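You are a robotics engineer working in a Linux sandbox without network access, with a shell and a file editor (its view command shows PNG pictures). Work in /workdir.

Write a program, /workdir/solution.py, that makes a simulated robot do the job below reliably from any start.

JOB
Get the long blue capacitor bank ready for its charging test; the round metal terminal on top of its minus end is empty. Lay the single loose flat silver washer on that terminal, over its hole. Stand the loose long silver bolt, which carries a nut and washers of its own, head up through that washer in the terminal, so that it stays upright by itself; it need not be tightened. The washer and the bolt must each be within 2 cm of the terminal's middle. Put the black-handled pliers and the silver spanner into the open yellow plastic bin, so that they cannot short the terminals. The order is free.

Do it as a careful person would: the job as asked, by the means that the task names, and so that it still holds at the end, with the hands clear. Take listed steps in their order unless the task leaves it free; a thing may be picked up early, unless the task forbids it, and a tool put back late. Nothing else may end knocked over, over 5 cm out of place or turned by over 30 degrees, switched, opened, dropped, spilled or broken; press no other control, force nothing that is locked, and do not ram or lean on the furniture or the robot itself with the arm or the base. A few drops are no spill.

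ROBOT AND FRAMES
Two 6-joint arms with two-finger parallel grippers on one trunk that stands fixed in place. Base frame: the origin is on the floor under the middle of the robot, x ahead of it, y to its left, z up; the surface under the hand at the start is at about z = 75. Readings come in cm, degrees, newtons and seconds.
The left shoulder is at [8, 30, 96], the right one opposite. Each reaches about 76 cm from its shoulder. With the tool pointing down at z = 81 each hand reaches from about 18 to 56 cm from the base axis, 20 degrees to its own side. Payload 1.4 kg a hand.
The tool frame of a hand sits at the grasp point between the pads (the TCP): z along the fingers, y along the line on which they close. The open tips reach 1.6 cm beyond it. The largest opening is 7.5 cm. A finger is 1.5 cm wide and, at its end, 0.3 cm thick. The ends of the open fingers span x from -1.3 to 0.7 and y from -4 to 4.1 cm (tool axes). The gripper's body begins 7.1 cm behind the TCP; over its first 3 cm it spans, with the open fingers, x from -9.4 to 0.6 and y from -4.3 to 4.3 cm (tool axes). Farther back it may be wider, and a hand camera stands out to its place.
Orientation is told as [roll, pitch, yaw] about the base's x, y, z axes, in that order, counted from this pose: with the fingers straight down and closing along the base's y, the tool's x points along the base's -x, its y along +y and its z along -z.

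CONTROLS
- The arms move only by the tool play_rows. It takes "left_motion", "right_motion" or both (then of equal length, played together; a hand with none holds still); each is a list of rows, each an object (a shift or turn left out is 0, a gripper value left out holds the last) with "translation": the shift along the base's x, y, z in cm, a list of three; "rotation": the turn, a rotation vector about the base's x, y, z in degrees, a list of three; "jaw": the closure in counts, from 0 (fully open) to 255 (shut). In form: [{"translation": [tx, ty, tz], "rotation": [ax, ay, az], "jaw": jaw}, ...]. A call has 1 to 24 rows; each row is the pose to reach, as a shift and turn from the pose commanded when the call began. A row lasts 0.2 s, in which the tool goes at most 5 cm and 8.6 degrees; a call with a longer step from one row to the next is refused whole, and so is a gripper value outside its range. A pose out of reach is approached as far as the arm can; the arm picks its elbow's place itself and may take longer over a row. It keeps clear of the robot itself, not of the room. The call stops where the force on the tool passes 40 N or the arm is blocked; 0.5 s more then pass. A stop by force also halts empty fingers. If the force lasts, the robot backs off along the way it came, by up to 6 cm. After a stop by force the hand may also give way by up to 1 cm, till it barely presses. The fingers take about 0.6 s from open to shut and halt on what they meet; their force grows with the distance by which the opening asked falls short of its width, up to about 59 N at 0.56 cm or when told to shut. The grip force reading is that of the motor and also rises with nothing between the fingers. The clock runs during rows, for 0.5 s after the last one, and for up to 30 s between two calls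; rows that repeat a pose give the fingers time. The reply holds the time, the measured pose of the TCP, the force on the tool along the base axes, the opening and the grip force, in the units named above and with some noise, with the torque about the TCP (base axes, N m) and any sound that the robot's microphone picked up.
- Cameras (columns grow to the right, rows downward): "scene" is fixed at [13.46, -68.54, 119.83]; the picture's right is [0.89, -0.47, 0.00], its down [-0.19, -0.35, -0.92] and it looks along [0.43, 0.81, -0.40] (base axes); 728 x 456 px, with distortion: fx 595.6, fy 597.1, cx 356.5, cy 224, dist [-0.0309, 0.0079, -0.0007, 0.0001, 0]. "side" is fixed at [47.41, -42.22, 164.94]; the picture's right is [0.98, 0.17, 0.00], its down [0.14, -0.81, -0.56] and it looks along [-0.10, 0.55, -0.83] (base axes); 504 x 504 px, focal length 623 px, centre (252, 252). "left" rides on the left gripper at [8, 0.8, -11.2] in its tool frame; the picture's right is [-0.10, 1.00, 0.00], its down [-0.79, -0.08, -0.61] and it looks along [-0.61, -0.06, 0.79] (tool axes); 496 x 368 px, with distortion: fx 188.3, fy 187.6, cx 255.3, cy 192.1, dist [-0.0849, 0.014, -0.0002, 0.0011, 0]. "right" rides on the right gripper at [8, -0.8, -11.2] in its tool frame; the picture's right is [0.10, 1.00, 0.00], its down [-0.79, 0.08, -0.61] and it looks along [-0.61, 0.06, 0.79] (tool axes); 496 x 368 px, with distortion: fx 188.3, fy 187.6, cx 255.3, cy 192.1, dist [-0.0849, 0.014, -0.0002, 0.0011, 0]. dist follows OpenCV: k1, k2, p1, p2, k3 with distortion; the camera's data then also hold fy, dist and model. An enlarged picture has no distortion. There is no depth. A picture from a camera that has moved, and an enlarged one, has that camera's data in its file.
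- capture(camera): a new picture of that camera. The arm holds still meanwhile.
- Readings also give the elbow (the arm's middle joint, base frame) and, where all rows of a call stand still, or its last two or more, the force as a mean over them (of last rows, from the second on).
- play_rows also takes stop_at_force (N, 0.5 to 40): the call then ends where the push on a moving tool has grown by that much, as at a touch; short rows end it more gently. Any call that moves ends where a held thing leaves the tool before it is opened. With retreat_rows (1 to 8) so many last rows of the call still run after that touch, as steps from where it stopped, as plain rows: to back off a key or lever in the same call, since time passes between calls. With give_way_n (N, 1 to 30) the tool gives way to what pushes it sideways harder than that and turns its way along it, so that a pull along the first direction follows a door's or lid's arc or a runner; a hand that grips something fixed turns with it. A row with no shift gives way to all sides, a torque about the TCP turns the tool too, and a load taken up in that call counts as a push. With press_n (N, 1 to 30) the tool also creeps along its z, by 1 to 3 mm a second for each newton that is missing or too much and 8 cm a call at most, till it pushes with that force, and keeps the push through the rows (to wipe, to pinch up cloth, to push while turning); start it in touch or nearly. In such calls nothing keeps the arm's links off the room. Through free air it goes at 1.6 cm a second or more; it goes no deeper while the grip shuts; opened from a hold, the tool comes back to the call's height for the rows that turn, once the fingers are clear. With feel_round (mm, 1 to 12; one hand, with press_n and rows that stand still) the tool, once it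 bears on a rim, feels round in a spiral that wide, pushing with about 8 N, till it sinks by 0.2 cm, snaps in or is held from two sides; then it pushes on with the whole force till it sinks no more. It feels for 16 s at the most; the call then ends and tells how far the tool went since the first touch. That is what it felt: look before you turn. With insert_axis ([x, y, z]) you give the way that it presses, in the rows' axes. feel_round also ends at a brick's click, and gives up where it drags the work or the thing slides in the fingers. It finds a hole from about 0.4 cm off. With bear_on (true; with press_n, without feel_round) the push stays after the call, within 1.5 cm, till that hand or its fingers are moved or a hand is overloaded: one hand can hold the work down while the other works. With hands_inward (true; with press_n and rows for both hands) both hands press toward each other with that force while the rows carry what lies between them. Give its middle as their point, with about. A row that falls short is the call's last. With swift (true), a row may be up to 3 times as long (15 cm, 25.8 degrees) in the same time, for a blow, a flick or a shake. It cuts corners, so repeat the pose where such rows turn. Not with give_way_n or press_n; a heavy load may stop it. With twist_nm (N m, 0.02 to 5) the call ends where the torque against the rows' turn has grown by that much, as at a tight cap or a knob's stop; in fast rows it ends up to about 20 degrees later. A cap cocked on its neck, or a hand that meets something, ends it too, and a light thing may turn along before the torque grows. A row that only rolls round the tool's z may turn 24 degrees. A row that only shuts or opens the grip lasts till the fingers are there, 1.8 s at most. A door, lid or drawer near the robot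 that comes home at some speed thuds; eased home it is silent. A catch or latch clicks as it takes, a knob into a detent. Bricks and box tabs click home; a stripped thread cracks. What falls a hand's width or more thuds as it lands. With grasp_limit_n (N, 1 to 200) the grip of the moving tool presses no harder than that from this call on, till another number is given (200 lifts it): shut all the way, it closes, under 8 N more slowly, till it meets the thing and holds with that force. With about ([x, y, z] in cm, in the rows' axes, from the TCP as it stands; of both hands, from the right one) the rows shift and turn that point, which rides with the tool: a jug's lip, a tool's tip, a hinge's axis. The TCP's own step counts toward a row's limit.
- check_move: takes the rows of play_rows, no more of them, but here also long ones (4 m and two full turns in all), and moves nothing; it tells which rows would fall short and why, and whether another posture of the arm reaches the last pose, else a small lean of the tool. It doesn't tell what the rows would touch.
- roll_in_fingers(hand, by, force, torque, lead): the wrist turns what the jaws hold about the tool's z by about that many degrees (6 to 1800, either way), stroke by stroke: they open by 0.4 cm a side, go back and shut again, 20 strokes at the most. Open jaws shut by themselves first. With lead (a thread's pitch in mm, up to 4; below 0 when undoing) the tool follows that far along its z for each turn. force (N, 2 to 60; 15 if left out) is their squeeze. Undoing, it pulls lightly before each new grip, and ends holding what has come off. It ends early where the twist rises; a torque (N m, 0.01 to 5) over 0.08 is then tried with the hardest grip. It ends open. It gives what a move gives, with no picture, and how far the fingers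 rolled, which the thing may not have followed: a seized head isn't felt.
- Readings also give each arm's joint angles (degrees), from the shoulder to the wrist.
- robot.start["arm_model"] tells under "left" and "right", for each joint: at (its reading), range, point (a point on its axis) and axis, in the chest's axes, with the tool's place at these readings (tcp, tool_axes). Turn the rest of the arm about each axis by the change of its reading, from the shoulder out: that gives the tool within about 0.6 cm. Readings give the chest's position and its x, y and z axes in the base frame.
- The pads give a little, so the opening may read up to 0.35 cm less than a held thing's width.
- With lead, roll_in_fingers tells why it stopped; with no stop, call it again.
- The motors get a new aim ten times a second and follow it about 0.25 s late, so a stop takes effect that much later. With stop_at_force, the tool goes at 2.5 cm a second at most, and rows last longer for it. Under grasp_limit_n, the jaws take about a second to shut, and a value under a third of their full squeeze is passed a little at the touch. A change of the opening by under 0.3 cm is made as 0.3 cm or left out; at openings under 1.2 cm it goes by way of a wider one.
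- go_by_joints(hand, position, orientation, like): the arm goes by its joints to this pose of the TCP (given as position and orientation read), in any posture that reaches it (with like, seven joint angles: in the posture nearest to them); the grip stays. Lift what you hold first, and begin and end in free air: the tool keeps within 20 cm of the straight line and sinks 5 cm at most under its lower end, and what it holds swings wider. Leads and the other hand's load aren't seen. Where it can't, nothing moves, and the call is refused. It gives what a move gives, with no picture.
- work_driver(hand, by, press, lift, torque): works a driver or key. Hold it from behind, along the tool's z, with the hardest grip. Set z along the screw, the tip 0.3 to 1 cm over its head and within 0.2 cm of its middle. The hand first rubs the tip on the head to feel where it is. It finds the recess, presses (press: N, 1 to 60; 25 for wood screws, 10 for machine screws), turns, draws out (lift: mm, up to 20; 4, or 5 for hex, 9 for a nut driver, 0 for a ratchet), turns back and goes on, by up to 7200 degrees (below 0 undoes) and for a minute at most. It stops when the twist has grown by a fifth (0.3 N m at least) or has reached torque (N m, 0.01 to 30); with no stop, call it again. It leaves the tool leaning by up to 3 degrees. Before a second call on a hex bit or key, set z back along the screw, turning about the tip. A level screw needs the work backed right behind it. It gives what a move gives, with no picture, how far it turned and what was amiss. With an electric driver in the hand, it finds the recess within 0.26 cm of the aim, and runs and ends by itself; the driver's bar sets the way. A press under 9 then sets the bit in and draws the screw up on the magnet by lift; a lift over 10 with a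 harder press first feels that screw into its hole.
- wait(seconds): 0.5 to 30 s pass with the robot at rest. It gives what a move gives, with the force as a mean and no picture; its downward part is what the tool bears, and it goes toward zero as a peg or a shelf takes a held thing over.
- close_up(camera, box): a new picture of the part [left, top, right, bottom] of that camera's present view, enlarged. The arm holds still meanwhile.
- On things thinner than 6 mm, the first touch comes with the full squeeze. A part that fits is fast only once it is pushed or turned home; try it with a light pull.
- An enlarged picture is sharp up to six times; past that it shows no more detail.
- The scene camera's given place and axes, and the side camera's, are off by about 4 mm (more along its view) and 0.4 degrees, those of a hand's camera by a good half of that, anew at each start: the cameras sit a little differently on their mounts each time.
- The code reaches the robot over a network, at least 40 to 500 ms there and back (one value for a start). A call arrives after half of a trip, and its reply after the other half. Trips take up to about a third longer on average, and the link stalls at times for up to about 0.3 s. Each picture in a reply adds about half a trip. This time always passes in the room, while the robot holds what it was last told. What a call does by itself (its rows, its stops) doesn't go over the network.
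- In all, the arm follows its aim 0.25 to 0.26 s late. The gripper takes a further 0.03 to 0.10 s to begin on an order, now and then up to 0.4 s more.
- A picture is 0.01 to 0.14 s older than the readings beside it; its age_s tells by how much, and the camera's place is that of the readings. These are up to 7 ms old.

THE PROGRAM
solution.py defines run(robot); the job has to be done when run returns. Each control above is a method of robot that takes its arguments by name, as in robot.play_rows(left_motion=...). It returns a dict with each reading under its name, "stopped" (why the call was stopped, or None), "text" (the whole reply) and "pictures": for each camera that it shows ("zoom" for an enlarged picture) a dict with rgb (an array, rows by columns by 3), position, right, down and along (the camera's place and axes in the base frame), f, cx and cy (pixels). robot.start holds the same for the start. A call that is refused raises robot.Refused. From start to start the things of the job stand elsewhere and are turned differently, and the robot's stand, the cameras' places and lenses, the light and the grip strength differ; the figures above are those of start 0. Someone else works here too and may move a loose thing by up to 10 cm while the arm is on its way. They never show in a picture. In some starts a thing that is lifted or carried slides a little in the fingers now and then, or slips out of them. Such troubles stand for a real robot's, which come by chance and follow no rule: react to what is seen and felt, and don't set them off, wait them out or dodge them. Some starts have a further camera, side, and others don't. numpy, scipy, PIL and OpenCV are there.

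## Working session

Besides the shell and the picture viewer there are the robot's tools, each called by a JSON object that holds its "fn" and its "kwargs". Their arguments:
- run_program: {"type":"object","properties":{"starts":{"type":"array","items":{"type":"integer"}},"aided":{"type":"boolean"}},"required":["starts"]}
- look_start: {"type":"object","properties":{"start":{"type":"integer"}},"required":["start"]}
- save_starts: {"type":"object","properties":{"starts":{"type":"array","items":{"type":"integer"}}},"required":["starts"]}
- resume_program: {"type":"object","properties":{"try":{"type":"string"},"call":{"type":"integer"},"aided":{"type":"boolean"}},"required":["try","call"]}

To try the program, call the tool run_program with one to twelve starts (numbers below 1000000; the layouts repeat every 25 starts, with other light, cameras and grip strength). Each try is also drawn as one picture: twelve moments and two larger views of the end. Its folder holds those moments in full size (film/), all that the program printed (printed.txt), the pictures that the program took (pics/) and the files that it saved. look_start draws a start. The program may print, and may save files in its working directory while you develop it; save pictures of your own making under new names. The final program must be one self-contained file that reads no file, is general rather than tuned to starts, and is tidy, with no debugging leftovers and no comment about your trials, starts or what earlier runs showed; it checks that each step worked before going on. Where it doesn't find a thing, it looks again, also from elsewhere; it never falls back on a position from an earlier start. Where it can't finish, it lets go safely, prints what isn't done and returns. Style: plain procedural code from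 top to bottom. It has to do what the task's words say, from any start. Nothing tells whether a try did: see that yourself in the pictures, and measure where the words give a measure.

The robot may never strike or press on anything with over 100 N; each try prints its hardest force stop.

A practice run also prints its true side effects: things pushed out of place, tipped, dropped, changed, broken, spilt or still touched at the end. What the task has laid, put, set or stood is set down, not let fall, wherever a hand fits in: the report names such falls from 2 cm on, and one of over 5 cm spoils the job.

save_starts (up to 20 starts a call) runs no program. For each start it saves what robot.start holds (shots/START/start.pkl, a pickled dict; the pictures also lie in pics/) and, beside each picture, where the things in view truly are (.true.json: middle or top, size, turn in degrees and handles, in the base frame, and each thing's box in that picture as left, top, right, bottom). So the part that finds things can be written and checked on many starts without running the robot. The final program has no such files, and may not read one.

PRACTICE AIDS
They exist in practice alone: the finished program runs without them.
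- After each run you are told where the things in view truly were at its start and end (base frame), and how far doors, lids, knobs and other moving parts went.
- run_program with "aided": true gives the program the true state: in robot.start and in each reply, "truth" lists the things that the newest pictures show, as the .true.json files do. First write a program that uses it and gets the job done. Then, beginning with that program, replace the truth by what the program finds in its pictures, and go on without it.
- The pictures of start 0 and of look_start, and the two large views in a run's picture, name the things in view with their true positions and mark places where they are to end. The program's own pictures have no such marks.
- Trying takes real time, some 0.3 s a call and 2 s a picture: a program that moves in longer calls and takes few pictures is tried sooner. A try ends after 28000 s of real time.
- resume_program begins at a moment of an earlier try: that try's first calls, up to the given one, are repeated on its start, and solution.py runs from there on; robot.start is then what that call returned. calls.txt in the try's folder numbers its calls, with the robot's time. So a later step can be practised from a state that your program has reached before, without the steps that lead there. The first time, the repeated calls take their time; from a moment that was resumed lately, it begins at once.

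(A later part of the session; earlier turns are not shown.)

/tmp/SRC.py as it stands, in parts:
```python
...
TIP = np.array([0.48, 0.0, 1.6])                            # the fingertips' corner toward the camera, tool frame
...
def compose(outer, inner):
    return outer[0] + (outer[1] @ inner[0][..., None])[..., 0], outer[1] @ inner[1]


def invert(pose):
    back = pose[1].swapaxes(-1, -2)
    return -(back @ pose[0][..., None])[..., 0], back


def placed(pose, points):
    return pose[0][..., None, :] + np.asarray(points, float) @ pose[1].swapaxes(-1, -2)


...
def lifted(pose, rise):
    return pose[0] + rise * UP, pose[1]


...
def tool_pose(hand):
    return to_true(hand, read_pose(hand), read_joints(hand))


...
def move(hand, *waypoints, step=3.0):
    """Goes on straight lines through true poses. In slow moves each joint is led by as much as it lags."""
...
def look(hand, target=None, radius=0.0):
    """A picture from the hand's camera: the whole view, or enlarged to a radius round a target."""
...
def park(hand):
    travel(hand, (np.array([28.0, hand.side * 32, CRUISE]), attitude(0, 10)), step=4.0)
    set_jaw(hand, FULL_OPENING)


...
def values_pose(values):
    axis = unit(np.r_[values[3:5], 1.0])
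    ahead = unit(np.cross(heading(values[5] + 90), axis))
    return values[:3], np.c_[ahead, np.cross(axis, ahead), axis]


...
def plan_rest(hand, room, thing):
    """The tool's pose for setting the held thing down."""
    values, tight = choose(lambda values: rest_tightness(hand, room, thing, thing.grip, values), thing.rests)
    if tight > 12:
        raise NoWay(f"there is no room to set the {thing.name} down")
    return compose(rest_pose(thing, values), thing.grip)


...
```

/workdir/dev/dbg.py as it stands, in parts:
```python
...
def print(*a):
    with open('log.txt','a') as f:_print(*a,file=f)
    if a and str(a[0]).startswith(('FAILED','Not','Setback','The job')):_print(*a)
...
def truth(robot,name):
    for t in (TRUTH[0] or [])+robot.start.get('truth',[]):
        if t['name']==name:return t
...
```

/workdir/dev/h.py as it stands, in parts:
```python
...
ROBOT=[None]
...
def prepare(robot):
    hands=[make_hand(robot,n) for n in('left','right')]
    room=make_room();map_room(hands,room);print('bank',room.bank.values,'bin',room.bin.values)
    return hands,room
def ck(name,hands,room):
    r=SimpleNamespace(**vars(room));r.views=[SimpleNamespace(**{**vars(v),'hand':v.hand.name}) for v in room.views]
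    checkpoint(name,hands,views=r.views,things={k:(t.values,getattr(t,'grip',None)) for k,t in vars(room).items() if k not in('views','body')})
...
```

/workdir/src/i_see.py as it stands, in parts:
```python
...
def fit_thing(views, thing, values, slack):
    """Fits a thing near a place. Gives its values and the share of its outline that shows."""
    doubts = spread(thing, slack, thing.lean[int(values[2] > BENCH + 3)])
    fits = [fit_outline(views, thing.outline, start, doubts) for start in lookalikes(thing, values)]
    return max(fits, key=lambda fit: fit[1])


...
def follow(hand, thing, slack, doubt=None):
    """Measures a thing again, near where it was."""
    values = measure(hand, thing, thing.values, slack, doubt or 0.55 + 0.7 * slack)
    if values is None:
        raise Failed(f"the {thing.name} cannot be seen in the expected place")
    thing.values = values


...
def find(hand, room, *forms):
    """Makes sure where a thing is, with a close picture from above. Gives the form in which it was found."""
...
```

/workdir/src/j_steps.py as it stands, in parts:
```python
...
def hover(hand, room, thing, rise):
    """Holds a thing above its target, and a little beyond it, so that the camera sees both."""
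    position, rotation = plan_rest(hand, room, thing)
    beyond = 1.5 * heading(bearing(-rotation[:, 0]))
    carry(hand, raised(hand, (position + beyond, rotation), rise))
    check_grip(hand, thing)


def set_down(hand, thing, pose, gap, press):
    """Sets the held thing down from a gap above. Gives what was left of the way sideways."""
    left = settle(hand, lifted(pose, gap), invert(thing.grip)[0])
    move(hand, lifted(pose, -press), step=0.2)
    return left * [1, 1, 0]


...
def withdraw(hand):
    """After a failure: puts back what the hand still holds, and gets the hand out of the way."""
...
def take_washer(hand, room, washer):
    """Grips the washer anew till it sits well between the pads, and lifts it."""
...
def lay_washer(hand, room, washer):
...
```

View /tmp/s.png

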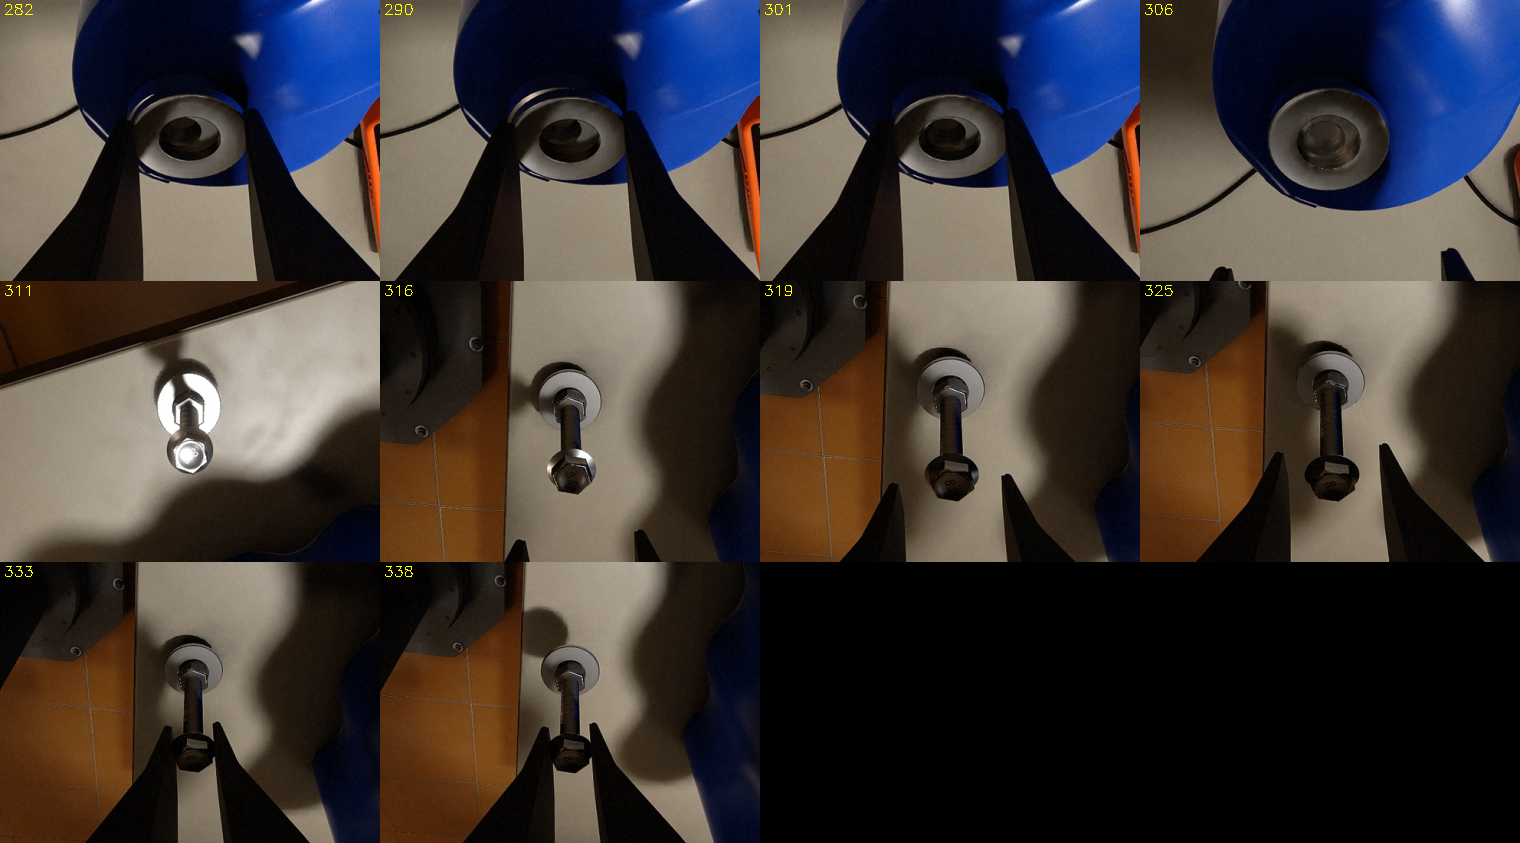

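```bash
cd /workdir && cp solution.py final_v4.py && cat > solution.py <<'EOF'
import cv2, numpy as np
def run(robot):
    r = robot.start
    print(r["left_position"], r["left_width"], r["left_gripper_force"])
    for k in range(4):
        r = robot.play_rows(left_motion=[{"translation": [0, 0, 1.25]}, {"translation": [0, 0, 2.5]}])
        print(k, r["left_position"], r["left_width"], r["left_gripper_force"], r["stopped"], r["text"][-200:])
        robot.close_up(camera="left", box=[150, 100, 370, 264])
EOF
```

```text
(no output)
```

{"fn": "resume_program", "kwargs": {"try": "077_start261", "call": 298}}

```text
start 261: the program ran to its end; ended at 487 s after 8 calls; force stops 0; side effects: none; picture: runs/078_start261/film.png
truly, at the start (base frame, cm): washer middle [53.0, 10.0, 75.1], turned -90.0 degrees; supercapacitor bank middle [43.5, 34.9, 82.1], turned -82.0 degrees; minus terminal bolt middle [34.0, 25.0, 78.4], turned -90.0 degrees; pliers middle [38.8, 10.1, 75.6], turned 81.0 degrees; parts bin middle [53.0, -12.0, 81.2], turned -90.0 degrees; spanner middle [34.8, -13.2, 75.4], turned 66.0 degrees; minus terminal nut middle [34.0, 25.0, 76.5], turned to 90.0 degrees (shut 0.0, open 12470.0); minus terminal washer middle [34.0, 25.0, 75.8], slid to -0.02 (shut 0.0, open 4.3); marker pen middle [47.0, -34.0, 75.9], turned 7.0 degrees; pen middle [45.0, -41.0, 75.5], turned -6.0 degrees; glass fuse middle [57.0, -23.5, 75.3], turned -65.0 degrees; plus terminal washer middle [41.3, 50.6, 89.4], slid to -0.0 (shut 0.0, open 2.7); plus spring washer middle [41.3, 50.6, 89.6], slid to 0.03 (shut 0.0, open 2.8); plus terminal nut middle [41.3, 50.6, 90.0], turned to 90.0 degrees (shut 0.0, open 7862.0); plus terminal bolt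 middle [41.3, 50.6, 91.1], turned -82.0 degrees; pliers handle middle [36.7, 10.3, 75.6], turned to 5.0 degrees (shut 0.0, open 34.0)
truly, at the end (base frame, cm): washer middle [45.8, 18.4, 89.4], turned -93.0 degrees; supercapacitor bank middle [43.5, 34.9, 82.1], turned -82.0 degrees; minus terminal bolt middle [34.0, 25.0, 78.4], turned -86.0 degrees; pliers middle [52.5, -12.1, 76.5], turned 2.0 degrees; parts bin middle [53.0, -12.0, 81.2], turned -90.0 degrees; spanner middle [52.7, -14.3, 75.8], turned -6.0 degrees; minus terminal nut middle [34.0, 25.0, 76.5], turned to 90.0 degrees (shut 0.0, open 12470.0); minus terminal washer middle [34.0, 25.0, 75.8], slid to -0.02 (shut 0.0, open 4.3); plus terminal bolt middle [41.3, 50.6, 91.1], turned -82.0 degrees; plus terminal nut middle [41.3, 50.6, 90.0], turned to 90.0 degrees (shut 0.0, open 7862.0); plus spring washer middle [41.3, 50.6, 89.6], slid to 0.03 (shut 0.0, open 2.8); plus terminal washer middle [41.3, 50.6, 89.4], slid to -0.0 (shut 0.0, open 2.7); adapter minus wire middle [53.0, 36.6, 75.2]; black meter lead middle [56.6, 32.2, 76.2]; black alligator clip lever middle [45.2, 4.0, 75.6], turned to -0.0 degrees (shut 0.0, open 38.0); black alligator clip middle [45.9, 4.3, 75.6], turned 138.0 degrees
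truly, parts that move: minus terminal nut turns from 0 (shut) to 12470 (open) degrees: 90 at the start, 90 to 90 on the way, 90 at the end; minus terminal washer slides from 0 (shut) to 43 (open) mm: -0.2 at the start, -0.2 to -0.2 on the way, -0.2 at the end; plus terminal washer slides from 0 (shut) to 27 (open) mm: -0 at the start, -0 to -0 on the way, -0 at the end; plus spring washer slides from 0 (shut) to 28 (open) mm: 0.3 at the start, 0.3 to 0.3 on the way, 0.3 at the end; plus terminal nut turns from 0 (shut) to 7862 (open) degrees: 90 at the start, 90 to 90 on the way, 90 at the end; pliers handle turns from 0 (shut) to 34 (open) degrees: 5 at the start, -0 to 5 on the way, 0 at the end; black alligator clip lever turns from 0 (shut) to 38 (open) degrees: -0 at the start, -0 to -0 on the way, -0 at the end; multimeter range dial turns from 0 (shut) to 180 (open) degrees: 54 at the start, 54 to 54 on the way, 54 at the end
[34.36, 24.47, 85.03] 1.6 47.6
0 [34.33, 24.46, 87.23] 0.0 39.3 stopped in row 2 (left hand): the held thing left the tool; the commanded pose is now the measured one st position: [0.01, -0.01, 95.99]
chest axes: [[1.0, 0.0, 0.0], [0.0, 1.0, 0.0], [0.0, 0.0, 1.0]]
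stopped in row 2 (left hand): the held thing left the tool; the commanded pose is now the measured one
1 [34.14, 24.56, 89.24] 0.0 38.9 None ]
right_elbow: [1.9, -29.59, 121.69]
left joints allow a turn about the tool's z of: [50.0, -200.0]
chest position: [0.01, -0.01, 95.99]
chest axes: [[1.0, 0.0, 0.0], [0.0, 1.0, 0.0], [0.0, 0.0, 1.0]]
2 [34.13, 24.54, 91.83] 0.0 38.5 None ]
right_elbow: [1.9, -29.59, 121.69]
left joints allow a turn about the tool's z of: [50.0, -200.0]
chest position: [0.01, -0.01, 95.99]
chest axes: [[1.0, 0.0, 0.0], [0.0, 1.0, 0.0], [0.0, 0.0, 1.0]]
3 [34.21, 24.52, 94.15] 0.0 38.6 None ]
right_elbow: [1.9, -29.59, 121.69]
left joints allow a turn about the tool's z of: [50.0, -200.0]
chest position: [0.01, -0.01, 95.99]
chest axes: [[1.0, 0.0, 0.0], [0.0, 1.0, 0.0], [0.0, 0.0, 1.0]]
```

```bash
cd /workdir && cp final_v4.py solution.py && ls runs/077_start253/pics | grep zoom.png | sed 's/_zoom.png//' | sort -n | tr '\n' ' '; python - <<'EOF'
import glob,cv2,numpy as np
fs=sorted(glob.glob('/workdir/runs/077_start253/pics/*zoom.png'),key=lambda f:int(f.split('/')[-1].split('_')[0]))
fs=[f for f in fs if int(f.split('/')[-1].split('_')[0])>=250][:48]
w=192;ims=[]
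for f in fs:
    im=cv2.resize(cv2.imread(f),(w,w*368//496),interpolation=cv2.INTER_AREA);cv2.putText(im,f.split('/')[-1][:3],(3,14),0,.5,(0,255,255),1);ims.append(im)
while len(ims)%8:ims.append(ims[0]*0)
cv2.imwrite('/tmp/s.png',np.vstack([np.hstack(ims[i:i+8]) for i in range(0,len(ims),8)]))
EOF
```

```text
019 031 038 064 077 083 100 108 113 117 120 130 135 139 144 146 157 163 168 171 174 184 189 194 199 201 212 218 223 228 237 248 253 259 261 268 277 284 294 299 305 309 313 323 331 335 340 342 353 360 362 373 381 383 387 393 399 429 441 446 469 480 485 503 507 511 516 523 548 551 554 559 565 571 591 595 600 603 608 629 632 637 642 648 658 662 666 668 678 682 686 690 693 701 708 712 716 718 730 736 807 
```

View /tmp/s.png

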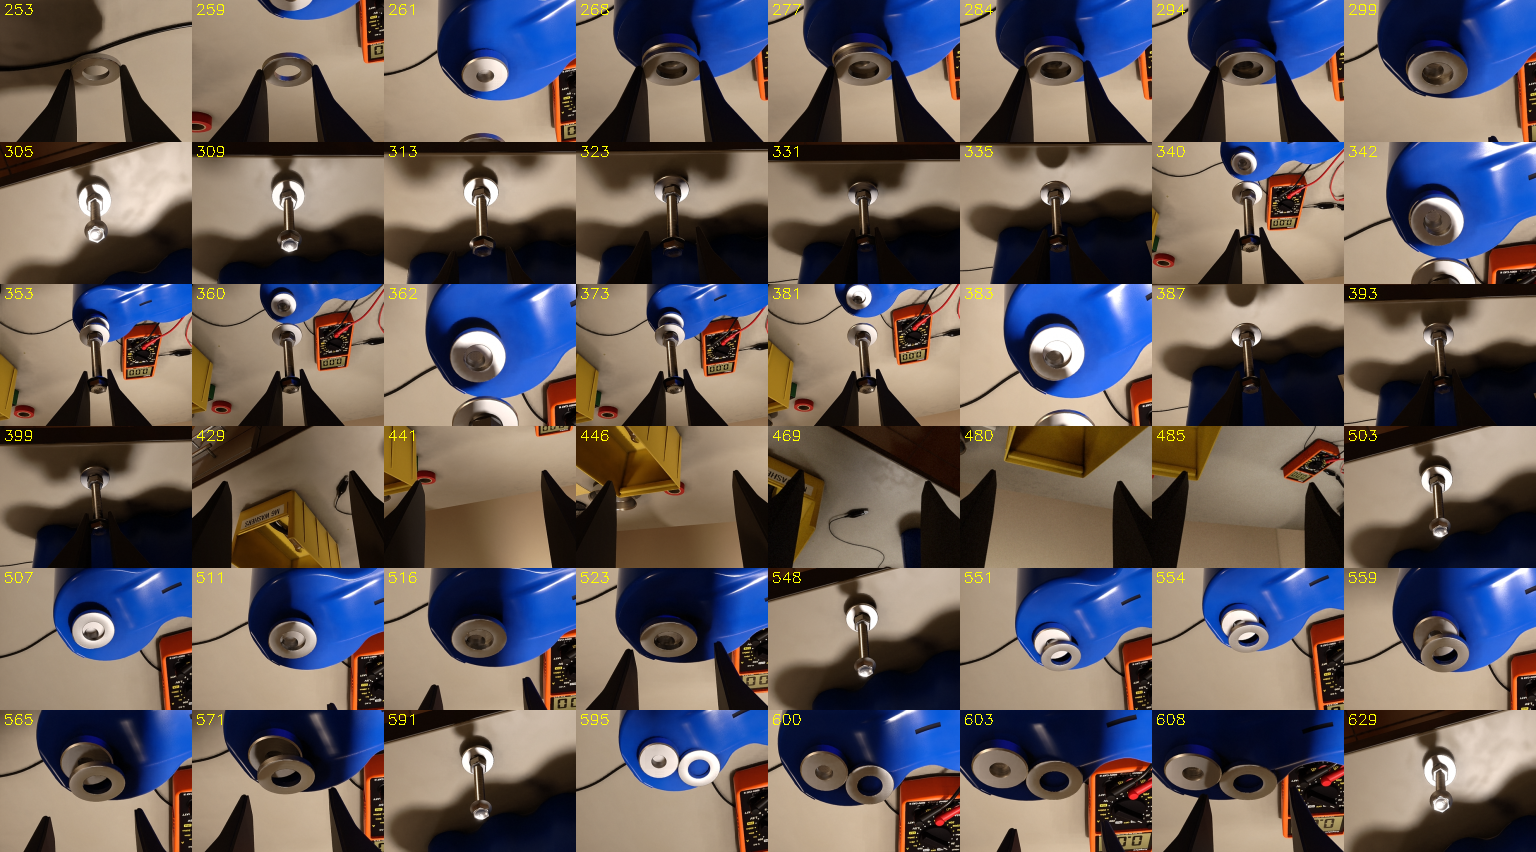

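```bash
cd /workdir && cat > tools/pick.py <<'EOF'
import sys,glob,cv2,numpy as np
run,out,w=sys.argv[1],sys.argv[2],int(sys.argv[3])
ims=[]
for n in sys.argv[4:]:
    f=glob.glob(f'/workdir/runs/{run}/pics/{int(n):03d}_*.png')[0]
    im=cv2.resize(cv2.imread(f),(w,w*368//496),interpolation=cv2.INTER_AREA)
    im=(255*(im/255.)**0.7).astype(np.uint8);cv2.putText(im,n,(3,14),0,.5,(0,255,255),1);ims.append(im)
c=1550//w
while len(ims)%c:ims.append(ims[0]*0)
cv2.imwrite(out,np.vstack([np.hstack(ims[i:i+c]) for i in range(0,len(ims),c)]))
EOF
python tools/pick.py 077_start253 /tmp/s.png 496 342 353 362 373 383 523 571 608 642; cat mk.sh; ls dbg* debug* tools 2>/dev/null | head -60
```

```text
#!/bin/bash
cd /workdir; cat src/[a-y]_*.py dev/dbg.py dev/h.py dev/$1.py > solution.py
tools:
mont.py
p.py
pick.py
sheet.py
sub.py
v.py
```

View /tmp/s.png

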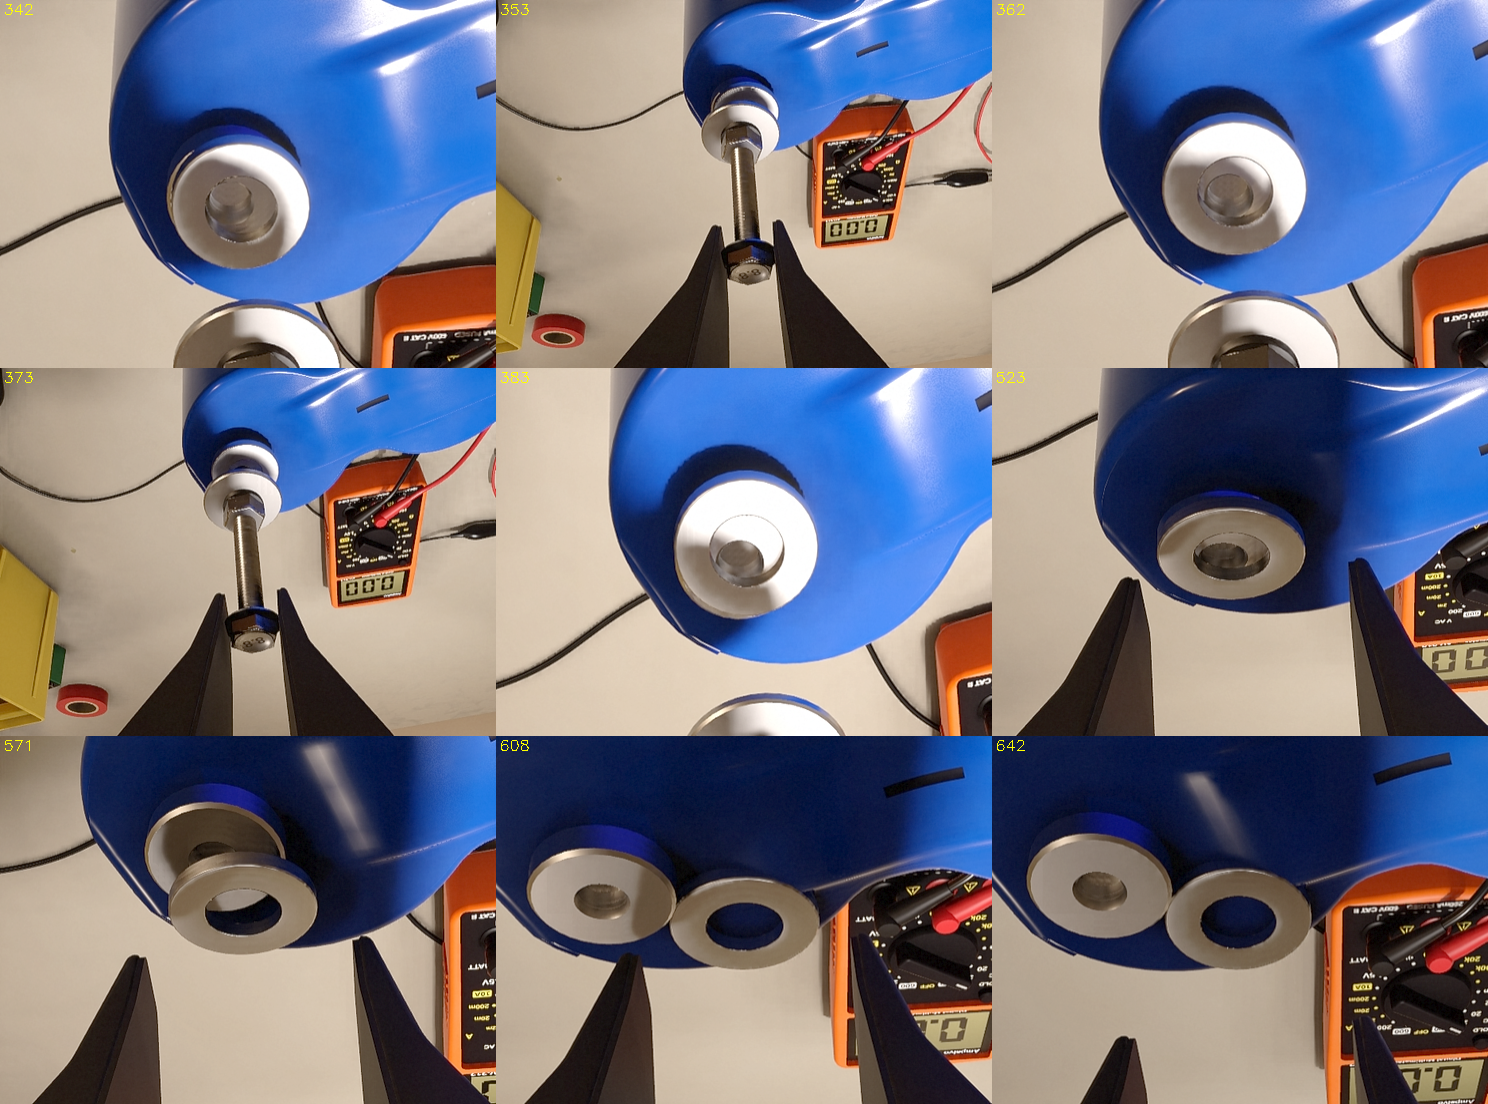

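```bash
cd /workdir && cat dev/dbg.py dev/h.py dev/g1.py; ls dev; sed -n 440,490p runs/077_start253/calls.txt | tr '\n' ';'
```

```text
import pickle,os
_print=print
def print(*a):
    with open('log.txt','a') as f:_print(*a,file=f)
    if a and str(a[0]).startswith(('FAILED','Not','Setback','The job')):_print(*a)
LOG=[];TAG=[''];CALLS=[0];FITS=[]
_look=look
def look(hand,target=None,radius=0.0,tag=None):
    v=_look(hand,target,radius);v.tag=tag or TAG[0];v.target=target;v.fits=[];v.call=CALLS[0];v.truth=TRUTH[0];LOG.append(v);return v
_fit=fit_outline
def fit_outline(views,outline,start,spread,*a):
    x,q=_fit(views,outline,start,spread,*a)
    for v in views:
        if hasattr(v,'fits'):v.fits.append((outline.__name__,x,q,project(v,outline(x,v).mean(1))))
    return x,q
TRUTH=[None];CAP=[1000]
class Counted:
    def __init__(s,r):s.r=r;s.start=r.start;s.Refused=r.Refused
    def __getattr__(s,k):
        f=getattr(s.r,k)
        def g(**a):
            CALLS[0]+=1
            if CALLS[0]>CAP[0]:raise RuntimeError('call cap')
            o=f(**a)
            if o.get('truth'):TRUTH[0]=o['truth']
            if o.get('stopped') or 'hear' in o.get('text','') :print('   call',CALLS[0],k,'stopped:',o.get('stopped'))
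            return o
        return g
def truth(robot,name):
    for t in (TRUTH[0] or [])+robot.start.get('truth',[]):
        if t['name']==name:return t
def bare(h):return SimpleNamespace(**{k:(getattr(x,'name',x) if k=='load' else x) for k,x in vars(h).items() if k not in('robot','reading')})
def save(robot,**extra):
    out=[]
    for v in LOG:
        d=dict(vars(v));h=d.pop('hand');d['hand']=bare(h) if h else None
        out.append(SimpleNamespace(**d))
    pickle.dump(dict(views=out,truth=robot.start.get('truth'),**extra),open('log.pkl','wb'))
def checkpoint(name,hands,**state):
    print('checkpoint',name,'call',CALLS[0]);pickle.dump(([bare(h) for h in hands],state,CALLS[0]),open(name+'.pkl','wb'))
def restore(robot,path):
    hands,state,CALLS[0]=pickle.load(open(path,'rb'))
    r=robot.wait(seconds=.5)
    for h in hands:h.robot=robot;h.reading=r
    return hands,state
np.set_printoptions(precision=2,suppress=True,linewidth=200)

def at_height(view, pixels, height):
    lines = sight_lines(view, pixels) @ view.axes.T
    return view.position + lines * (height - view.position[2]) / lines[:, 2:]


def run(robot):
    robot=Counted(robot);ROBOT[0]=robot
    try:go(robot)
    finally:save(robot)
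ROBOT=[None]
NAMES=dict(washer='washer',bolt='minus terminal bolt',pliers='pliers',spanner='spanner',bin='parts bin',**{'fallen bolt':'minus terminal bolt'},terminal='supercapacitor bank')
_measure=measure
def measure(hand,thing,values,*a,**k):
    TAG[0]=thing.name;n=len(LOG);out=_measure(hand,thing,values,*a,**k);f=max(LOG[-1].fits,key=lambda f:f[2])
    t=truth(ROBOT[0],NAMES[thing.name])
    print(' ',CALLS[0],thing.name,'ok  ' if out is not None else 'MISS','%.2f'%f[2],f[1],'d',(f[1]-values)[[0,1,2,5]],'w',opening(hand),'tip',placed(tool_pose(hand),[TIP])[0],*((t['centre'],t['yaw'],t['tilt']) if t else()))
    TAG[0]='';return out
_choose=choose
def choose(cost,ranges):
    out=_choose(cost,ranges)
    if len(ranges)>2:print('  plan',np.round(out[0],1),'%.1f'%out[1])
    return out
_survey=survey
def survey(hand,rise):
    TAG[0]='survey';out=_survey(hand,rise);TAG[0]='';return out
_calibrate=calibrate
def calibrate(hands,views):
    out=_calibrate(hands,views);print('matches',out);return out
_settle=settle
def settle(hand,pose,*a,**k):
    n=CALLS[0];out=_settle(hand,pose,*a,**k);print('     settle',CALLS[0]-n,out);return out
def prepare(robot):
    hands=[make_hand(robot,n) for n in('left','right')]
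    room=make_room();map_room(hands,room);print('bank',room.bank.values,'bin',room.bin.values)
    return hands,room
def ck(name,hands,room):
    r=SimpleNamespace(**vars(room));r.views=[SimpleNamespace(**{**vars(v),'hand':v.hand.name}) for v in room.views]
    checkpoint(name,hands,views=r.views,things={k:(t.values,getattr(t,'grip',None)) for k,t in vars(room).items() if k not in('views','body')})
def rs(robot,path):
    hands,st=restore(robot,path);room=make_room()
    for k,(v,g) in st['things'].items():getattr(room,k).values=None if v is None else np.r_[v,0][:7];getattr(room,k).grip=g;getattr(room,k).taken_from=None if g is None else v.copy()
    for h in hands:h.load=h.load and getattr(room,h.load)
    for v in st['views']:v.hand=hands[v.hand=='right']
    room.views=st['views'];return hands,room
_find_hole=find_hole
def find_hole(hand,room):
    TAG[0]='seat';t=truth(ROBOT[0],'washer')
    try:return _find_hole(hand,room)
    finally:
        w,f=LOG[-1].fits[0],LOG[-1].fits[-1];t=truth(ROBOT[0],'washer');print(' ',CALLS[0],'seat %.2f %.2f'%(w[2],f[2]),w[1][:3],(f[1]-w[1][:3])[:2],t and t['centre']);TAG[0]=''
_holds=thread_holds
def thread_holds(hand,bolt):
    T=ROOM[0].terminal.values[:3];r=tool_pose(hand)[1];F=np.c_[heading(bearing(r[:,0])),heading(bearing(r[:,1])),UP];a=(bolt.values[:3]-T)@F
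    out=_holds(hand,bolt);print('HOLDS',out,a,(bolt.values[:3]-T)@F);return out
ROOM=[None];_room=make_room
def make_room():ROOM[0]=_room();return ROOM[0]
_check=check_grip
def check_grip(hand,thing):
    TAG[0]=thing.name;n=len(LOG)
    try:_check(hand,thing)
    finally:
        t=truth(ROBOT[0],NAMES[thing.name]);TAG[0]=''
        print(' ',CALLS[0],thing.name,'held',*(['%.2f'%f[2] for f in LOG[-1].fits] if len(LOG)>n else []),thing.values,'w',opening(hand),'in',invert(thing.grip)[0],*((t['centre'],t['tilt']) if t else()))
_persist=persist
def persist(step,thing,hands,room):
    out=_persist(step,thing,hands,room);ck(thing.name,hands,room);return out
_map=map_room
def map_room(hands,room):
    _map(hands,room);print('bank',room.bank.values,'bin',room.bin.values)
    if not os.path.exists('mapped.pkl'):ck('mapped',hands,room)
def go(robot):
    hands, room = [make_hand(robot, name) for name in ("left", "right")], make_room()
    undone = []
    for tool in (room.spanner, room.pliers):
        if not persist(stow, tool, hands, room):
            undone.append(f"the {tool.name} into the bin")
    if not persist(lay_washer, room.washer, hands, room):
        undone += ["the washer onto the terminal", "the bolt into the terminal"]
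    elif not persist(stand_bolt, room.bolt, hands, room):
        undone.append("the bolt into the terminal")
    print(f"Not done: {', '.join(undone)}." if undone else "The job is done.")
def run(robot):
    robot=Counted(robot);ROBOT[0]=robot
    try:go(robot)
    finally:save(robot)
_well=pad_overlap
def pad_overlap(w):print('GRIP',invert(w.grip)[0]-TIP,'%.2f'%_well(w));return _well(w)
b1.py
base.py
binfit.py
bolt2.py
cal1.py
cal2.py
dbg.py
e1.py
e10.py
e11.py
e2.py
e3.py
e4.py
e5.py
e6.py
e7.py
e8.py
e9.py
f1.py
f2.py
f3.py
fit.py
fittest.py
g1.py
g2.py
g3.py
h.py
k1.py
k2.py
k3.py
k4.py
k5.py
k6.py
lib.py
mv.py
plantest.py
pnp0.py
pt2.py
reach.py
recal.py
rect.py
refine.py
res.txt
s1.py
s2.py
s3.py
seat.py
sfm.py
sfm_005_start1.pkl
sfm_005_start2.pkl
sfm_005_start3.pkl
v.py
w1.py
w2.py
w3.py
440 648.2 s close_up;441 650.3 s play_rows;442 651.4 s wait;443 651.5 s capture;444 653.1 s play_rows;445 654.2 s wait;446 655.2 s wait;447 655.3 s capture;448 657.2 s play_rows;449 658.3 s wait;450 658.4 s capture;451 660.6 s play_rows;452 662.0 s play_rows;453 670.1 s play_rows;454 671.5 s play_rows;455 673.7 s play_rows;456 674.8 s wait;457 674.9 s close_up;458 678.2 s play_rows;459 679.3 s wait;460 680.4 s wait;461 680.5 s close_up;462 684.5 s play_rows;463 686.8 s play_rows;464 687.8 s wait;465 687.9 s close_up;466 690.0 s play_rows;467 691.1 s play_rows;468 692.3 s play_rows;469 693.4 s wait;470 693.5 s close_up;471 695.2 s play_rows;472 696.4 s play_rows;473 697.6 s play_rows;474 698.9 s play_rows;475 700.0 s wait;476 701.1 s wait;477 701.2 s close_up;478 702.7 s play_rows;479 703.9 s play_rows;480 705.1 s play_rows;481 706.3 s play_rows;482 707.5 s play_rows;483 708.7 s play_rows;484 710.4 s play_rows;485 712.0 s play_rows;486 715.0 s play_rows;487 716.4 s play_rows;488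 717.5 s wait;489 719.1 s play_rows;490 721.4 s play_rows;
```

```bash
cd /workdir && cat > dev/w4.py <<'EOF'
_jaw=set_jaw
PEEK=[None]
def set_jaw(hand,width,force=200):
    out=_jaw(hand,width,force)
    w=PEEK[0]
    if w is not None and width<3:
        v=look(hand,w.values[:3],2.8,'peek');x,q=fit_thing([v],w,w.values,0.3)
        rel=compose(invert(tool_pose(hand)),values_pose(x))[0]-TIP
        t=truth(ROBOT[0],'washer')
        print('   PEEK',CALLS[0],width,force,'w',out,'%.2f'%q,x[:5],'rel',rel,'tip',placed(tool_pose(hand),[TIP])[0],t and (t['centre'],t['tilt']))
    return out
def go(robot):
    hands,room=prepare(robot);hand=hands[0];w=room.washer
    lay_washer(hand,room,w);park(hand);ck('laid',hands,room)
    for k in range(3):
        try:
            find(hand,room,w);PEEK[0]=w
            take_washer(hand,room,w);PEEK[0]=None
            hover(hand,room,w,2.4);follow(hand,room.terminal,0.4)
            pose=plan_rest(hand,room,w);set_down(hand,w,pose,0.6,0.3);w.values[:3]=compose(tool_pose(hand),invert(w.grip))[0]
            hand.load=None;set_jaw(hand,w.opening+0.6);move(hand,lifted(pose,1.5),step=0.7);park(hand)
        except Failed as e:
            PEEK[0]=None;print('FAILED',e);withdraw(hand)
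EOF
./mk.sh w4
```

```text
(no output)
```

{"fn": "run_program", "kwargs": {"starts": [253,245,254], "aided": true}}

```text
start 253: the program crashed; ended at 215 s after 177 calls; force stops 0; side effects: none; picture: runs/079_start253/film.png
truly, at the start (base frame, cm): washer middle [58.0, 10.0, 75.1], turned -90.0 degrees; supercapacitor bank middle [48.5, 34.9, 82.1], turned -82.0 degrees; minus terminal bolt middle [39.0, 25.0, 78.4], turned -90.0 degrees; pliers middle [43.8, 10.1, 75.6], turned 81.0 degrees; parts bin middle [58.0, -12.0, 81.2], turned -90.0 degrees; spanner middle [38.2, -10.0, 75.4], turned 83.0 degrees; minus terminal nut middle [39.0, 25.0, 76.5], turned to 90.0 degrees (shut 0.0, open 12470.0); minus terminal washer middle [39.0, 25.0, 75.8], slid to -0.02 (shut 0.0, open 4.3); marker pen middle [52.0, -34.0, 75.9], turned 7.0 degrees; pen middle [50.0, -41.0, 75.5], turned -6.0 degrees; unmarked bare wire end middle [53.9, 25.4, 75.1], turned -90.0 degrees; plus terminal washer middle [46.3, 50.6, 89.4], slid to -0.0 (shut 0.0, open 2.7); plus spring washer middle [46.3, 50.6, 89.6], slid to 0.03 (shut 0.0, open 2.8); plus terminal nut middle [46.3, 50.6, 90.0], turned to 90.0 degrees (shut 0.0, open 7862.0); plus terminal bolt middle [46.3, 50.6, 91.1], turned -82.0 degrees; adapter minus wire middle [58.0, 36.6, 75.2]
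truly, at the end (base frame, cm): washer middle [51.1, 18.6, 89.4], turned -90.0 degrees; supercapacitor bank middle [48.5, 34.9, 82.1], turned -82.0 degrees; minus terminal bolt middle [39.0, 25.0, 78.4], turned -90.0 degrees; pliers middle [43.8, 10.1, 75.6], turned 81.0 degrees; parts bin middle [58.0, -12.0, 81.2], turned -90.0 degrees; spanner middle [38.2, -10.0, 75.4], turned 83.0 degrees; unmarked bare wire end middle [53.9, 25.4, 75.1], turned -90.0 degrees; black banana plug middle [65.1, 23.2, 78.3], turned -97.0 degrees; red banana plug middle [65.4, 25.1, 78.3], turned -97.0 degrees; pliers handle middle [41.7, 10.3, 75.6], turned to 5.0 degrees (shut 0.0, open 34.0); black clip lead middle [63.7, 14.3, 75.2]; black alligator clip middle [50.9, 4.3, 75.6], turned 138.0 degrees; minus terminal nut middle [39.0, 25.0, 76.5], turned to 90.0 degrees (shut 0.0, open 12470.0); black alligator clip lever middle [50.2, 4.0, 75.6], turned to -0.0 degrees (shut 0.0, open 38.0); minus terminal washer middle [39.0, 25.0, 75.8], slid to -0.02 (shut 0.0, open 4.3); multimeter range dial middle [69.4, 23.7, 78.4], turned to 54.0 degrees (shut 0.0, open 180.0)
truly, parts that move: minus terminal nut turns from 0 (shut) to 12470 (open) degrees: 90 at the start, 90 to 90 on the way, 90 at the end; minus terminal washer slides from 0 (shut) to 43 (open) mm: -0.2 at the start, -0.2 to -0.2 on the way, -0.2 at the end; plus terminal washer slides from 0 (shut) to 27 (open) mm: -0 at the start, -0 to -0 on the way, -0 at the end; plus spring washer slides from 0 (shut) to 28 (open) mm: 0.3 at the start, 0.3 to 0.3 on the way, 0.3 at the end; plus terminal nut turns from 0 (shut) to 7862 (open) degrees: 90 at the start, 90 to 90 on the way, 90 at the end; pliers handle turns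 from 0 (shut) to 34 (open) degrees: 5 at the start, 5 to 5 on the way, 5 at the end; black alligator clip lever turns from 0 (shut) to 38 (open) degrees: -0 at the start, -0 to -0 on the way, -0 at the end; minus spring washer slides from 0 (shut) to 44 (open) mm: 0.3 at the start, 0.3 to 0.3 on the way, 0.3 at the end
Traceback (most recent call last):
  File "solution.py", line 1579, in run
    try:go(robot)
        ~~^^^^^^^
  File "solution.py", line 1648, in go
    lay_washer(hand,room,w);park(hand);ck('laid',hands,room)
    ~~~~~~~~~~^^^^^^^^^^^^^
  File "solution.py", line 1393, in lay_washer
    raise Failed("the washer is not over the hole")
<run_path>.Failed: the washer is not over the hole

start 245: the program ran to its end; ended at 413 s after 324 calls; force stops 0; side effects: none; picture: runs/079_start245/film.png
truly, at the start (base frame, cm): washer middle [58.0, 10.0, 75.1], turned -90.0 degrees; supercapacitor bank middle [48.5, 34.9, 82.1], turned -82.0 degrees; minus terminal bolt middle [39.0, 25.0, 78.4], turned -90.0 degrees; pliers middle [43.8, 10.1, 75.6], turned 81.0 degrees; parts bin middle [58.0, -12.0, 81.2], turned -90.0 degrees; spanner middle [42.2, -13.7, 75.4], turned -93.0 degrees; minus terminal nut middle [39.0, 25.0, 76.5], turned to 90.0 degrees (shut 0.0, open 12470.0); minus terminal washer middle [39.0, 25.0, 75.8], slid to -0.02 (shut 0.0, open 4.3); marker pen middle [52.0, -34.0, 75.9], turned 7.0 degrees; pen middle [50.0, -41.0, 75.5], turned -6.0 degrees; plus terminal washer middle [46.3, 50.6, 89.4], slid to -0.0 (shut 0.0, open 2.7); plus spring washer middle [46.3, 50.6, 89.6], slid to 0.03 (shut 0.0, open 2.8); plus terminal nut middle [46.3, 50.6, 90.0], turned to 90.0 degrees (shut 0.0, open 7862.0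); plus terminal bolt middle [46.3, 50.6, 91.1], turned -82.0 degrees; adapter minus wire middle [58.0, 36.6, 75.2]; pliers handle middle [41.7, 10.3, 75.6], turned to 5.0 degrees (shut 0.0, open 34.0)
truly, at the end (base frame, cm): washer middle [51.0, 18.5, 89.4], turned 169.0 degrees; supercapacitor bank middle [48.5, 34.9, 82.1], turned -82.0 degrees; minus terminal bolt middle [39.0, 25.0, 78.4], turned -90.0 degrees; pliers middle [43.8, 10.1, 75.6], turned 81.0 degrees; parts bin middle [58.0, -12.0, 81.2], turned -90.0 degrees; spanner middle [42.2, -13.7, 75.4], turned -93.0 degrees; minus terminal nut middle [39.0, 25.0, 76.5], turned to 90.0 degrees (shut 0.0, open 12470.0); plus terminal bolt middle [46.3, 50.6, 91.1], turned -82.0 degrees; minus terminal washer middle [39.0, 25.0, 75.8], slid to -0.02 (shut 0.0, open 4.3); plus terminal nut middle [46.3, 50.6, 90.0], turned to 90.0 degrees (shut 0.0, open 7862.0); plus terminal washer middle [46.3, 50.6, 89.4], slid to -0.0 (shut 0.0, open 2.7); pen middle [50.0, -41.0, 75.5], turned -6.0 degrees; marker pen middle [52.0, -34.0, 75.9], turned 7.0 degrees; pliers handle middle [41.7, 10.3, 75.6], turned to 5.0 degrees (shut 0.0, open 34.0); adapter minus wire middle [58.0, 36.6, 75.2]; adapter plus wire middle [56.4, 44.0, 75.4]
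truly, parts that move: minus terminal nut turns from 0 (shut) to 12470 (open) degrees: 90 at the start, 90 to 90 on the way, 90 at the end; minus terminal washer slides from 0 (shut) to 43 (open) mm: -0.2 at the start, -0.2 to -0.2 on the way, -0.2 at the end; plus terminal washer slides from 0 (shut) to 27 (open) mm: -0 at the start, -0 to -0 on the way, -0 at the end; plus spring washer slides from 0 (shut) to 28 (open) mm: 0.3 at the start, 0.3 to 0.3 on the way, 0.3 at the end; plus terminal nut turns from 0 (shut) to 7862 (open) degrees: 90 at the start, 90 to 90 on the way, 90 at the end; pliers handle turns from 0 (shut) to 34 (open) degrees: 5 at the start, 5 to 5 on the way, 5 at the end; black alligator clip lever turns from 0 (shut) to 38 (open) degrees: -0 at the start, -0 to -0 on the way, -0 at the end; minus spring washer slides from 0 (shut) to 44 (open) mm: 0.3 at the start, 0.3 to 0.3 on the way, 0.3 at the end

start 254: the program ran to its end; ended at 421 s after 334 calls; force stops 0; side effects: none; picture: runs/079_start254/film.png
truly, at the start (base frame, cm): washer middle [53.0, 0.0, 75.1], turned -90.0 degrees; supercapacitor bank middle [43.5, 24.9, 82.1], turned -82.0 degrees; minus terminal bolt middle [34.0, 15.0, 78.4], turned -90.0 degrees; pliers middle [38.8, 0.1, 75.6], turned 81.0 degrees; parts bin middle [53.0, -22.0, 81.2], turned -90.0 degrees; spanner middle [34.3, -20.0, 75.4], turned 75.0 degrees; plus terminal washer middle [41.3, 40.6, 89.4], slid to -0.0 (shut 0.0, open 2.7); plus terminal nut middle [41.3, 40.6, 90.0], turned to 90.0 degrees (shut 0.0, open 7862.0); plus terminal bolt middle [41.3, 40.6, 91.1], turned -82.0 degrees; minus terminal nut middle [34.0, 15.0, 76.5], turned to 90.0 degrees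 (shut 0.0, open 12470.0); minus terminal washer middle [34.0, 15.0, 75.8], slid to -0.02 (shut 0.0, open 4.3); marker pen middle [47.0, -44.0, 75.9], turned 7.0 degrees; glass fuse middle [57.0, -33.5, 75.3], turned -65.0 degrees; adapter plus wire middle [51.4, 34.0, 75.4]; pen middle [45.0, -51.0, 75.5], turned -6.0 degrees; ceramic fuse middle [61.0, -34.7, 75.3], turned -105.0 degrees
truly, at the end (base frame, cm): washer middle [46.0, 8.2, 89.4], turned -115.0 degrees; supercapacitor bank middle [43.5, 24.9, 82.1], turned -82.0 degrees; minus terminal bolt middle [34.0, 15.0, 78.4], turned -90.0 degrees; pliers middle [38.8, 0.1, 75.6], turned 81.0 degrees; parts bin middle [53.0, -22.0, 81.2], turned -90.0 degrees; spanner middle [34.3, -20.0, 75.4], turned 75.0 degrees; plus terminal bolt middle [41.3, 40.6, 91.1], turned -82.0 degrees; plus terminal nut middle [41.3, 40.6, 90.0], turned to 90.0 degrees (shut 0.0, open 7862.0); plus terminal washer middle [41.3, 40.6, 89.4], slid to -0.0 (shut 0.0, open 2.7); minus terminal nut middle [34.0, 15.0, 76.5], turned to 90.0 degrees (shut 0.0, open 12470.0); minus terminal washer middle [34.0, 15.0, 75.8], slid to -0.02 (shut 0.0, open 4.3); marker pen middle [47.0, -44.0, 75.9], turned 7.0 degrees; adapter plus wire middle [51.4, 34.0, 75.4]; fan rotor middle [34.6, 62.8, 85.8], turned to -0.0 degrees (shut 0.0, open 360.0); pen middle [45.0, -51.0, 75.5], turned -6.0 degrees; adapter plus wire middle [50.5, 42.3, 75.5]
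truly, parts that move: plus terminal washer slides from 0 (shut) to 27 (open) mm: -0 at the start, -0 to -0 on the way, -0 at the end; plus terminal nut turns from 0 (shut) to 7862 (open) degrees: 90 at the start, 90 to 90 on the way, 90 at the end; minus terminal nut turns from 0 (shut) to 12470 (open) degrees: 90 at the start, 90 to 90 on the way, 90 at the end; minus terminal washer slides from 0 (shut) to 43 (open) mm: -0.2 at the start, -0.2 to -0.2 on the way, -0.2 at the end; black alligator clip lever turns from 0 (shut) to 38 (open) degrees: -0 at the start, -0 to -0 on the way, -0 at the end; fan rotor turns from 0 (shut) to 360 (open) degrees: -0 at the start, -0 to -0 on the way, -0 at the end; pliers handle turns from 0 (shut) to 34 (open) degrees: 5 at the start, 5 to 5 on the way, 5 at the end; plus spring washer slides from 0 (shut) to 28 (open) mm: 0.3 at the start, 0.3 to 0.3 on the way, 0.3 at the end
```

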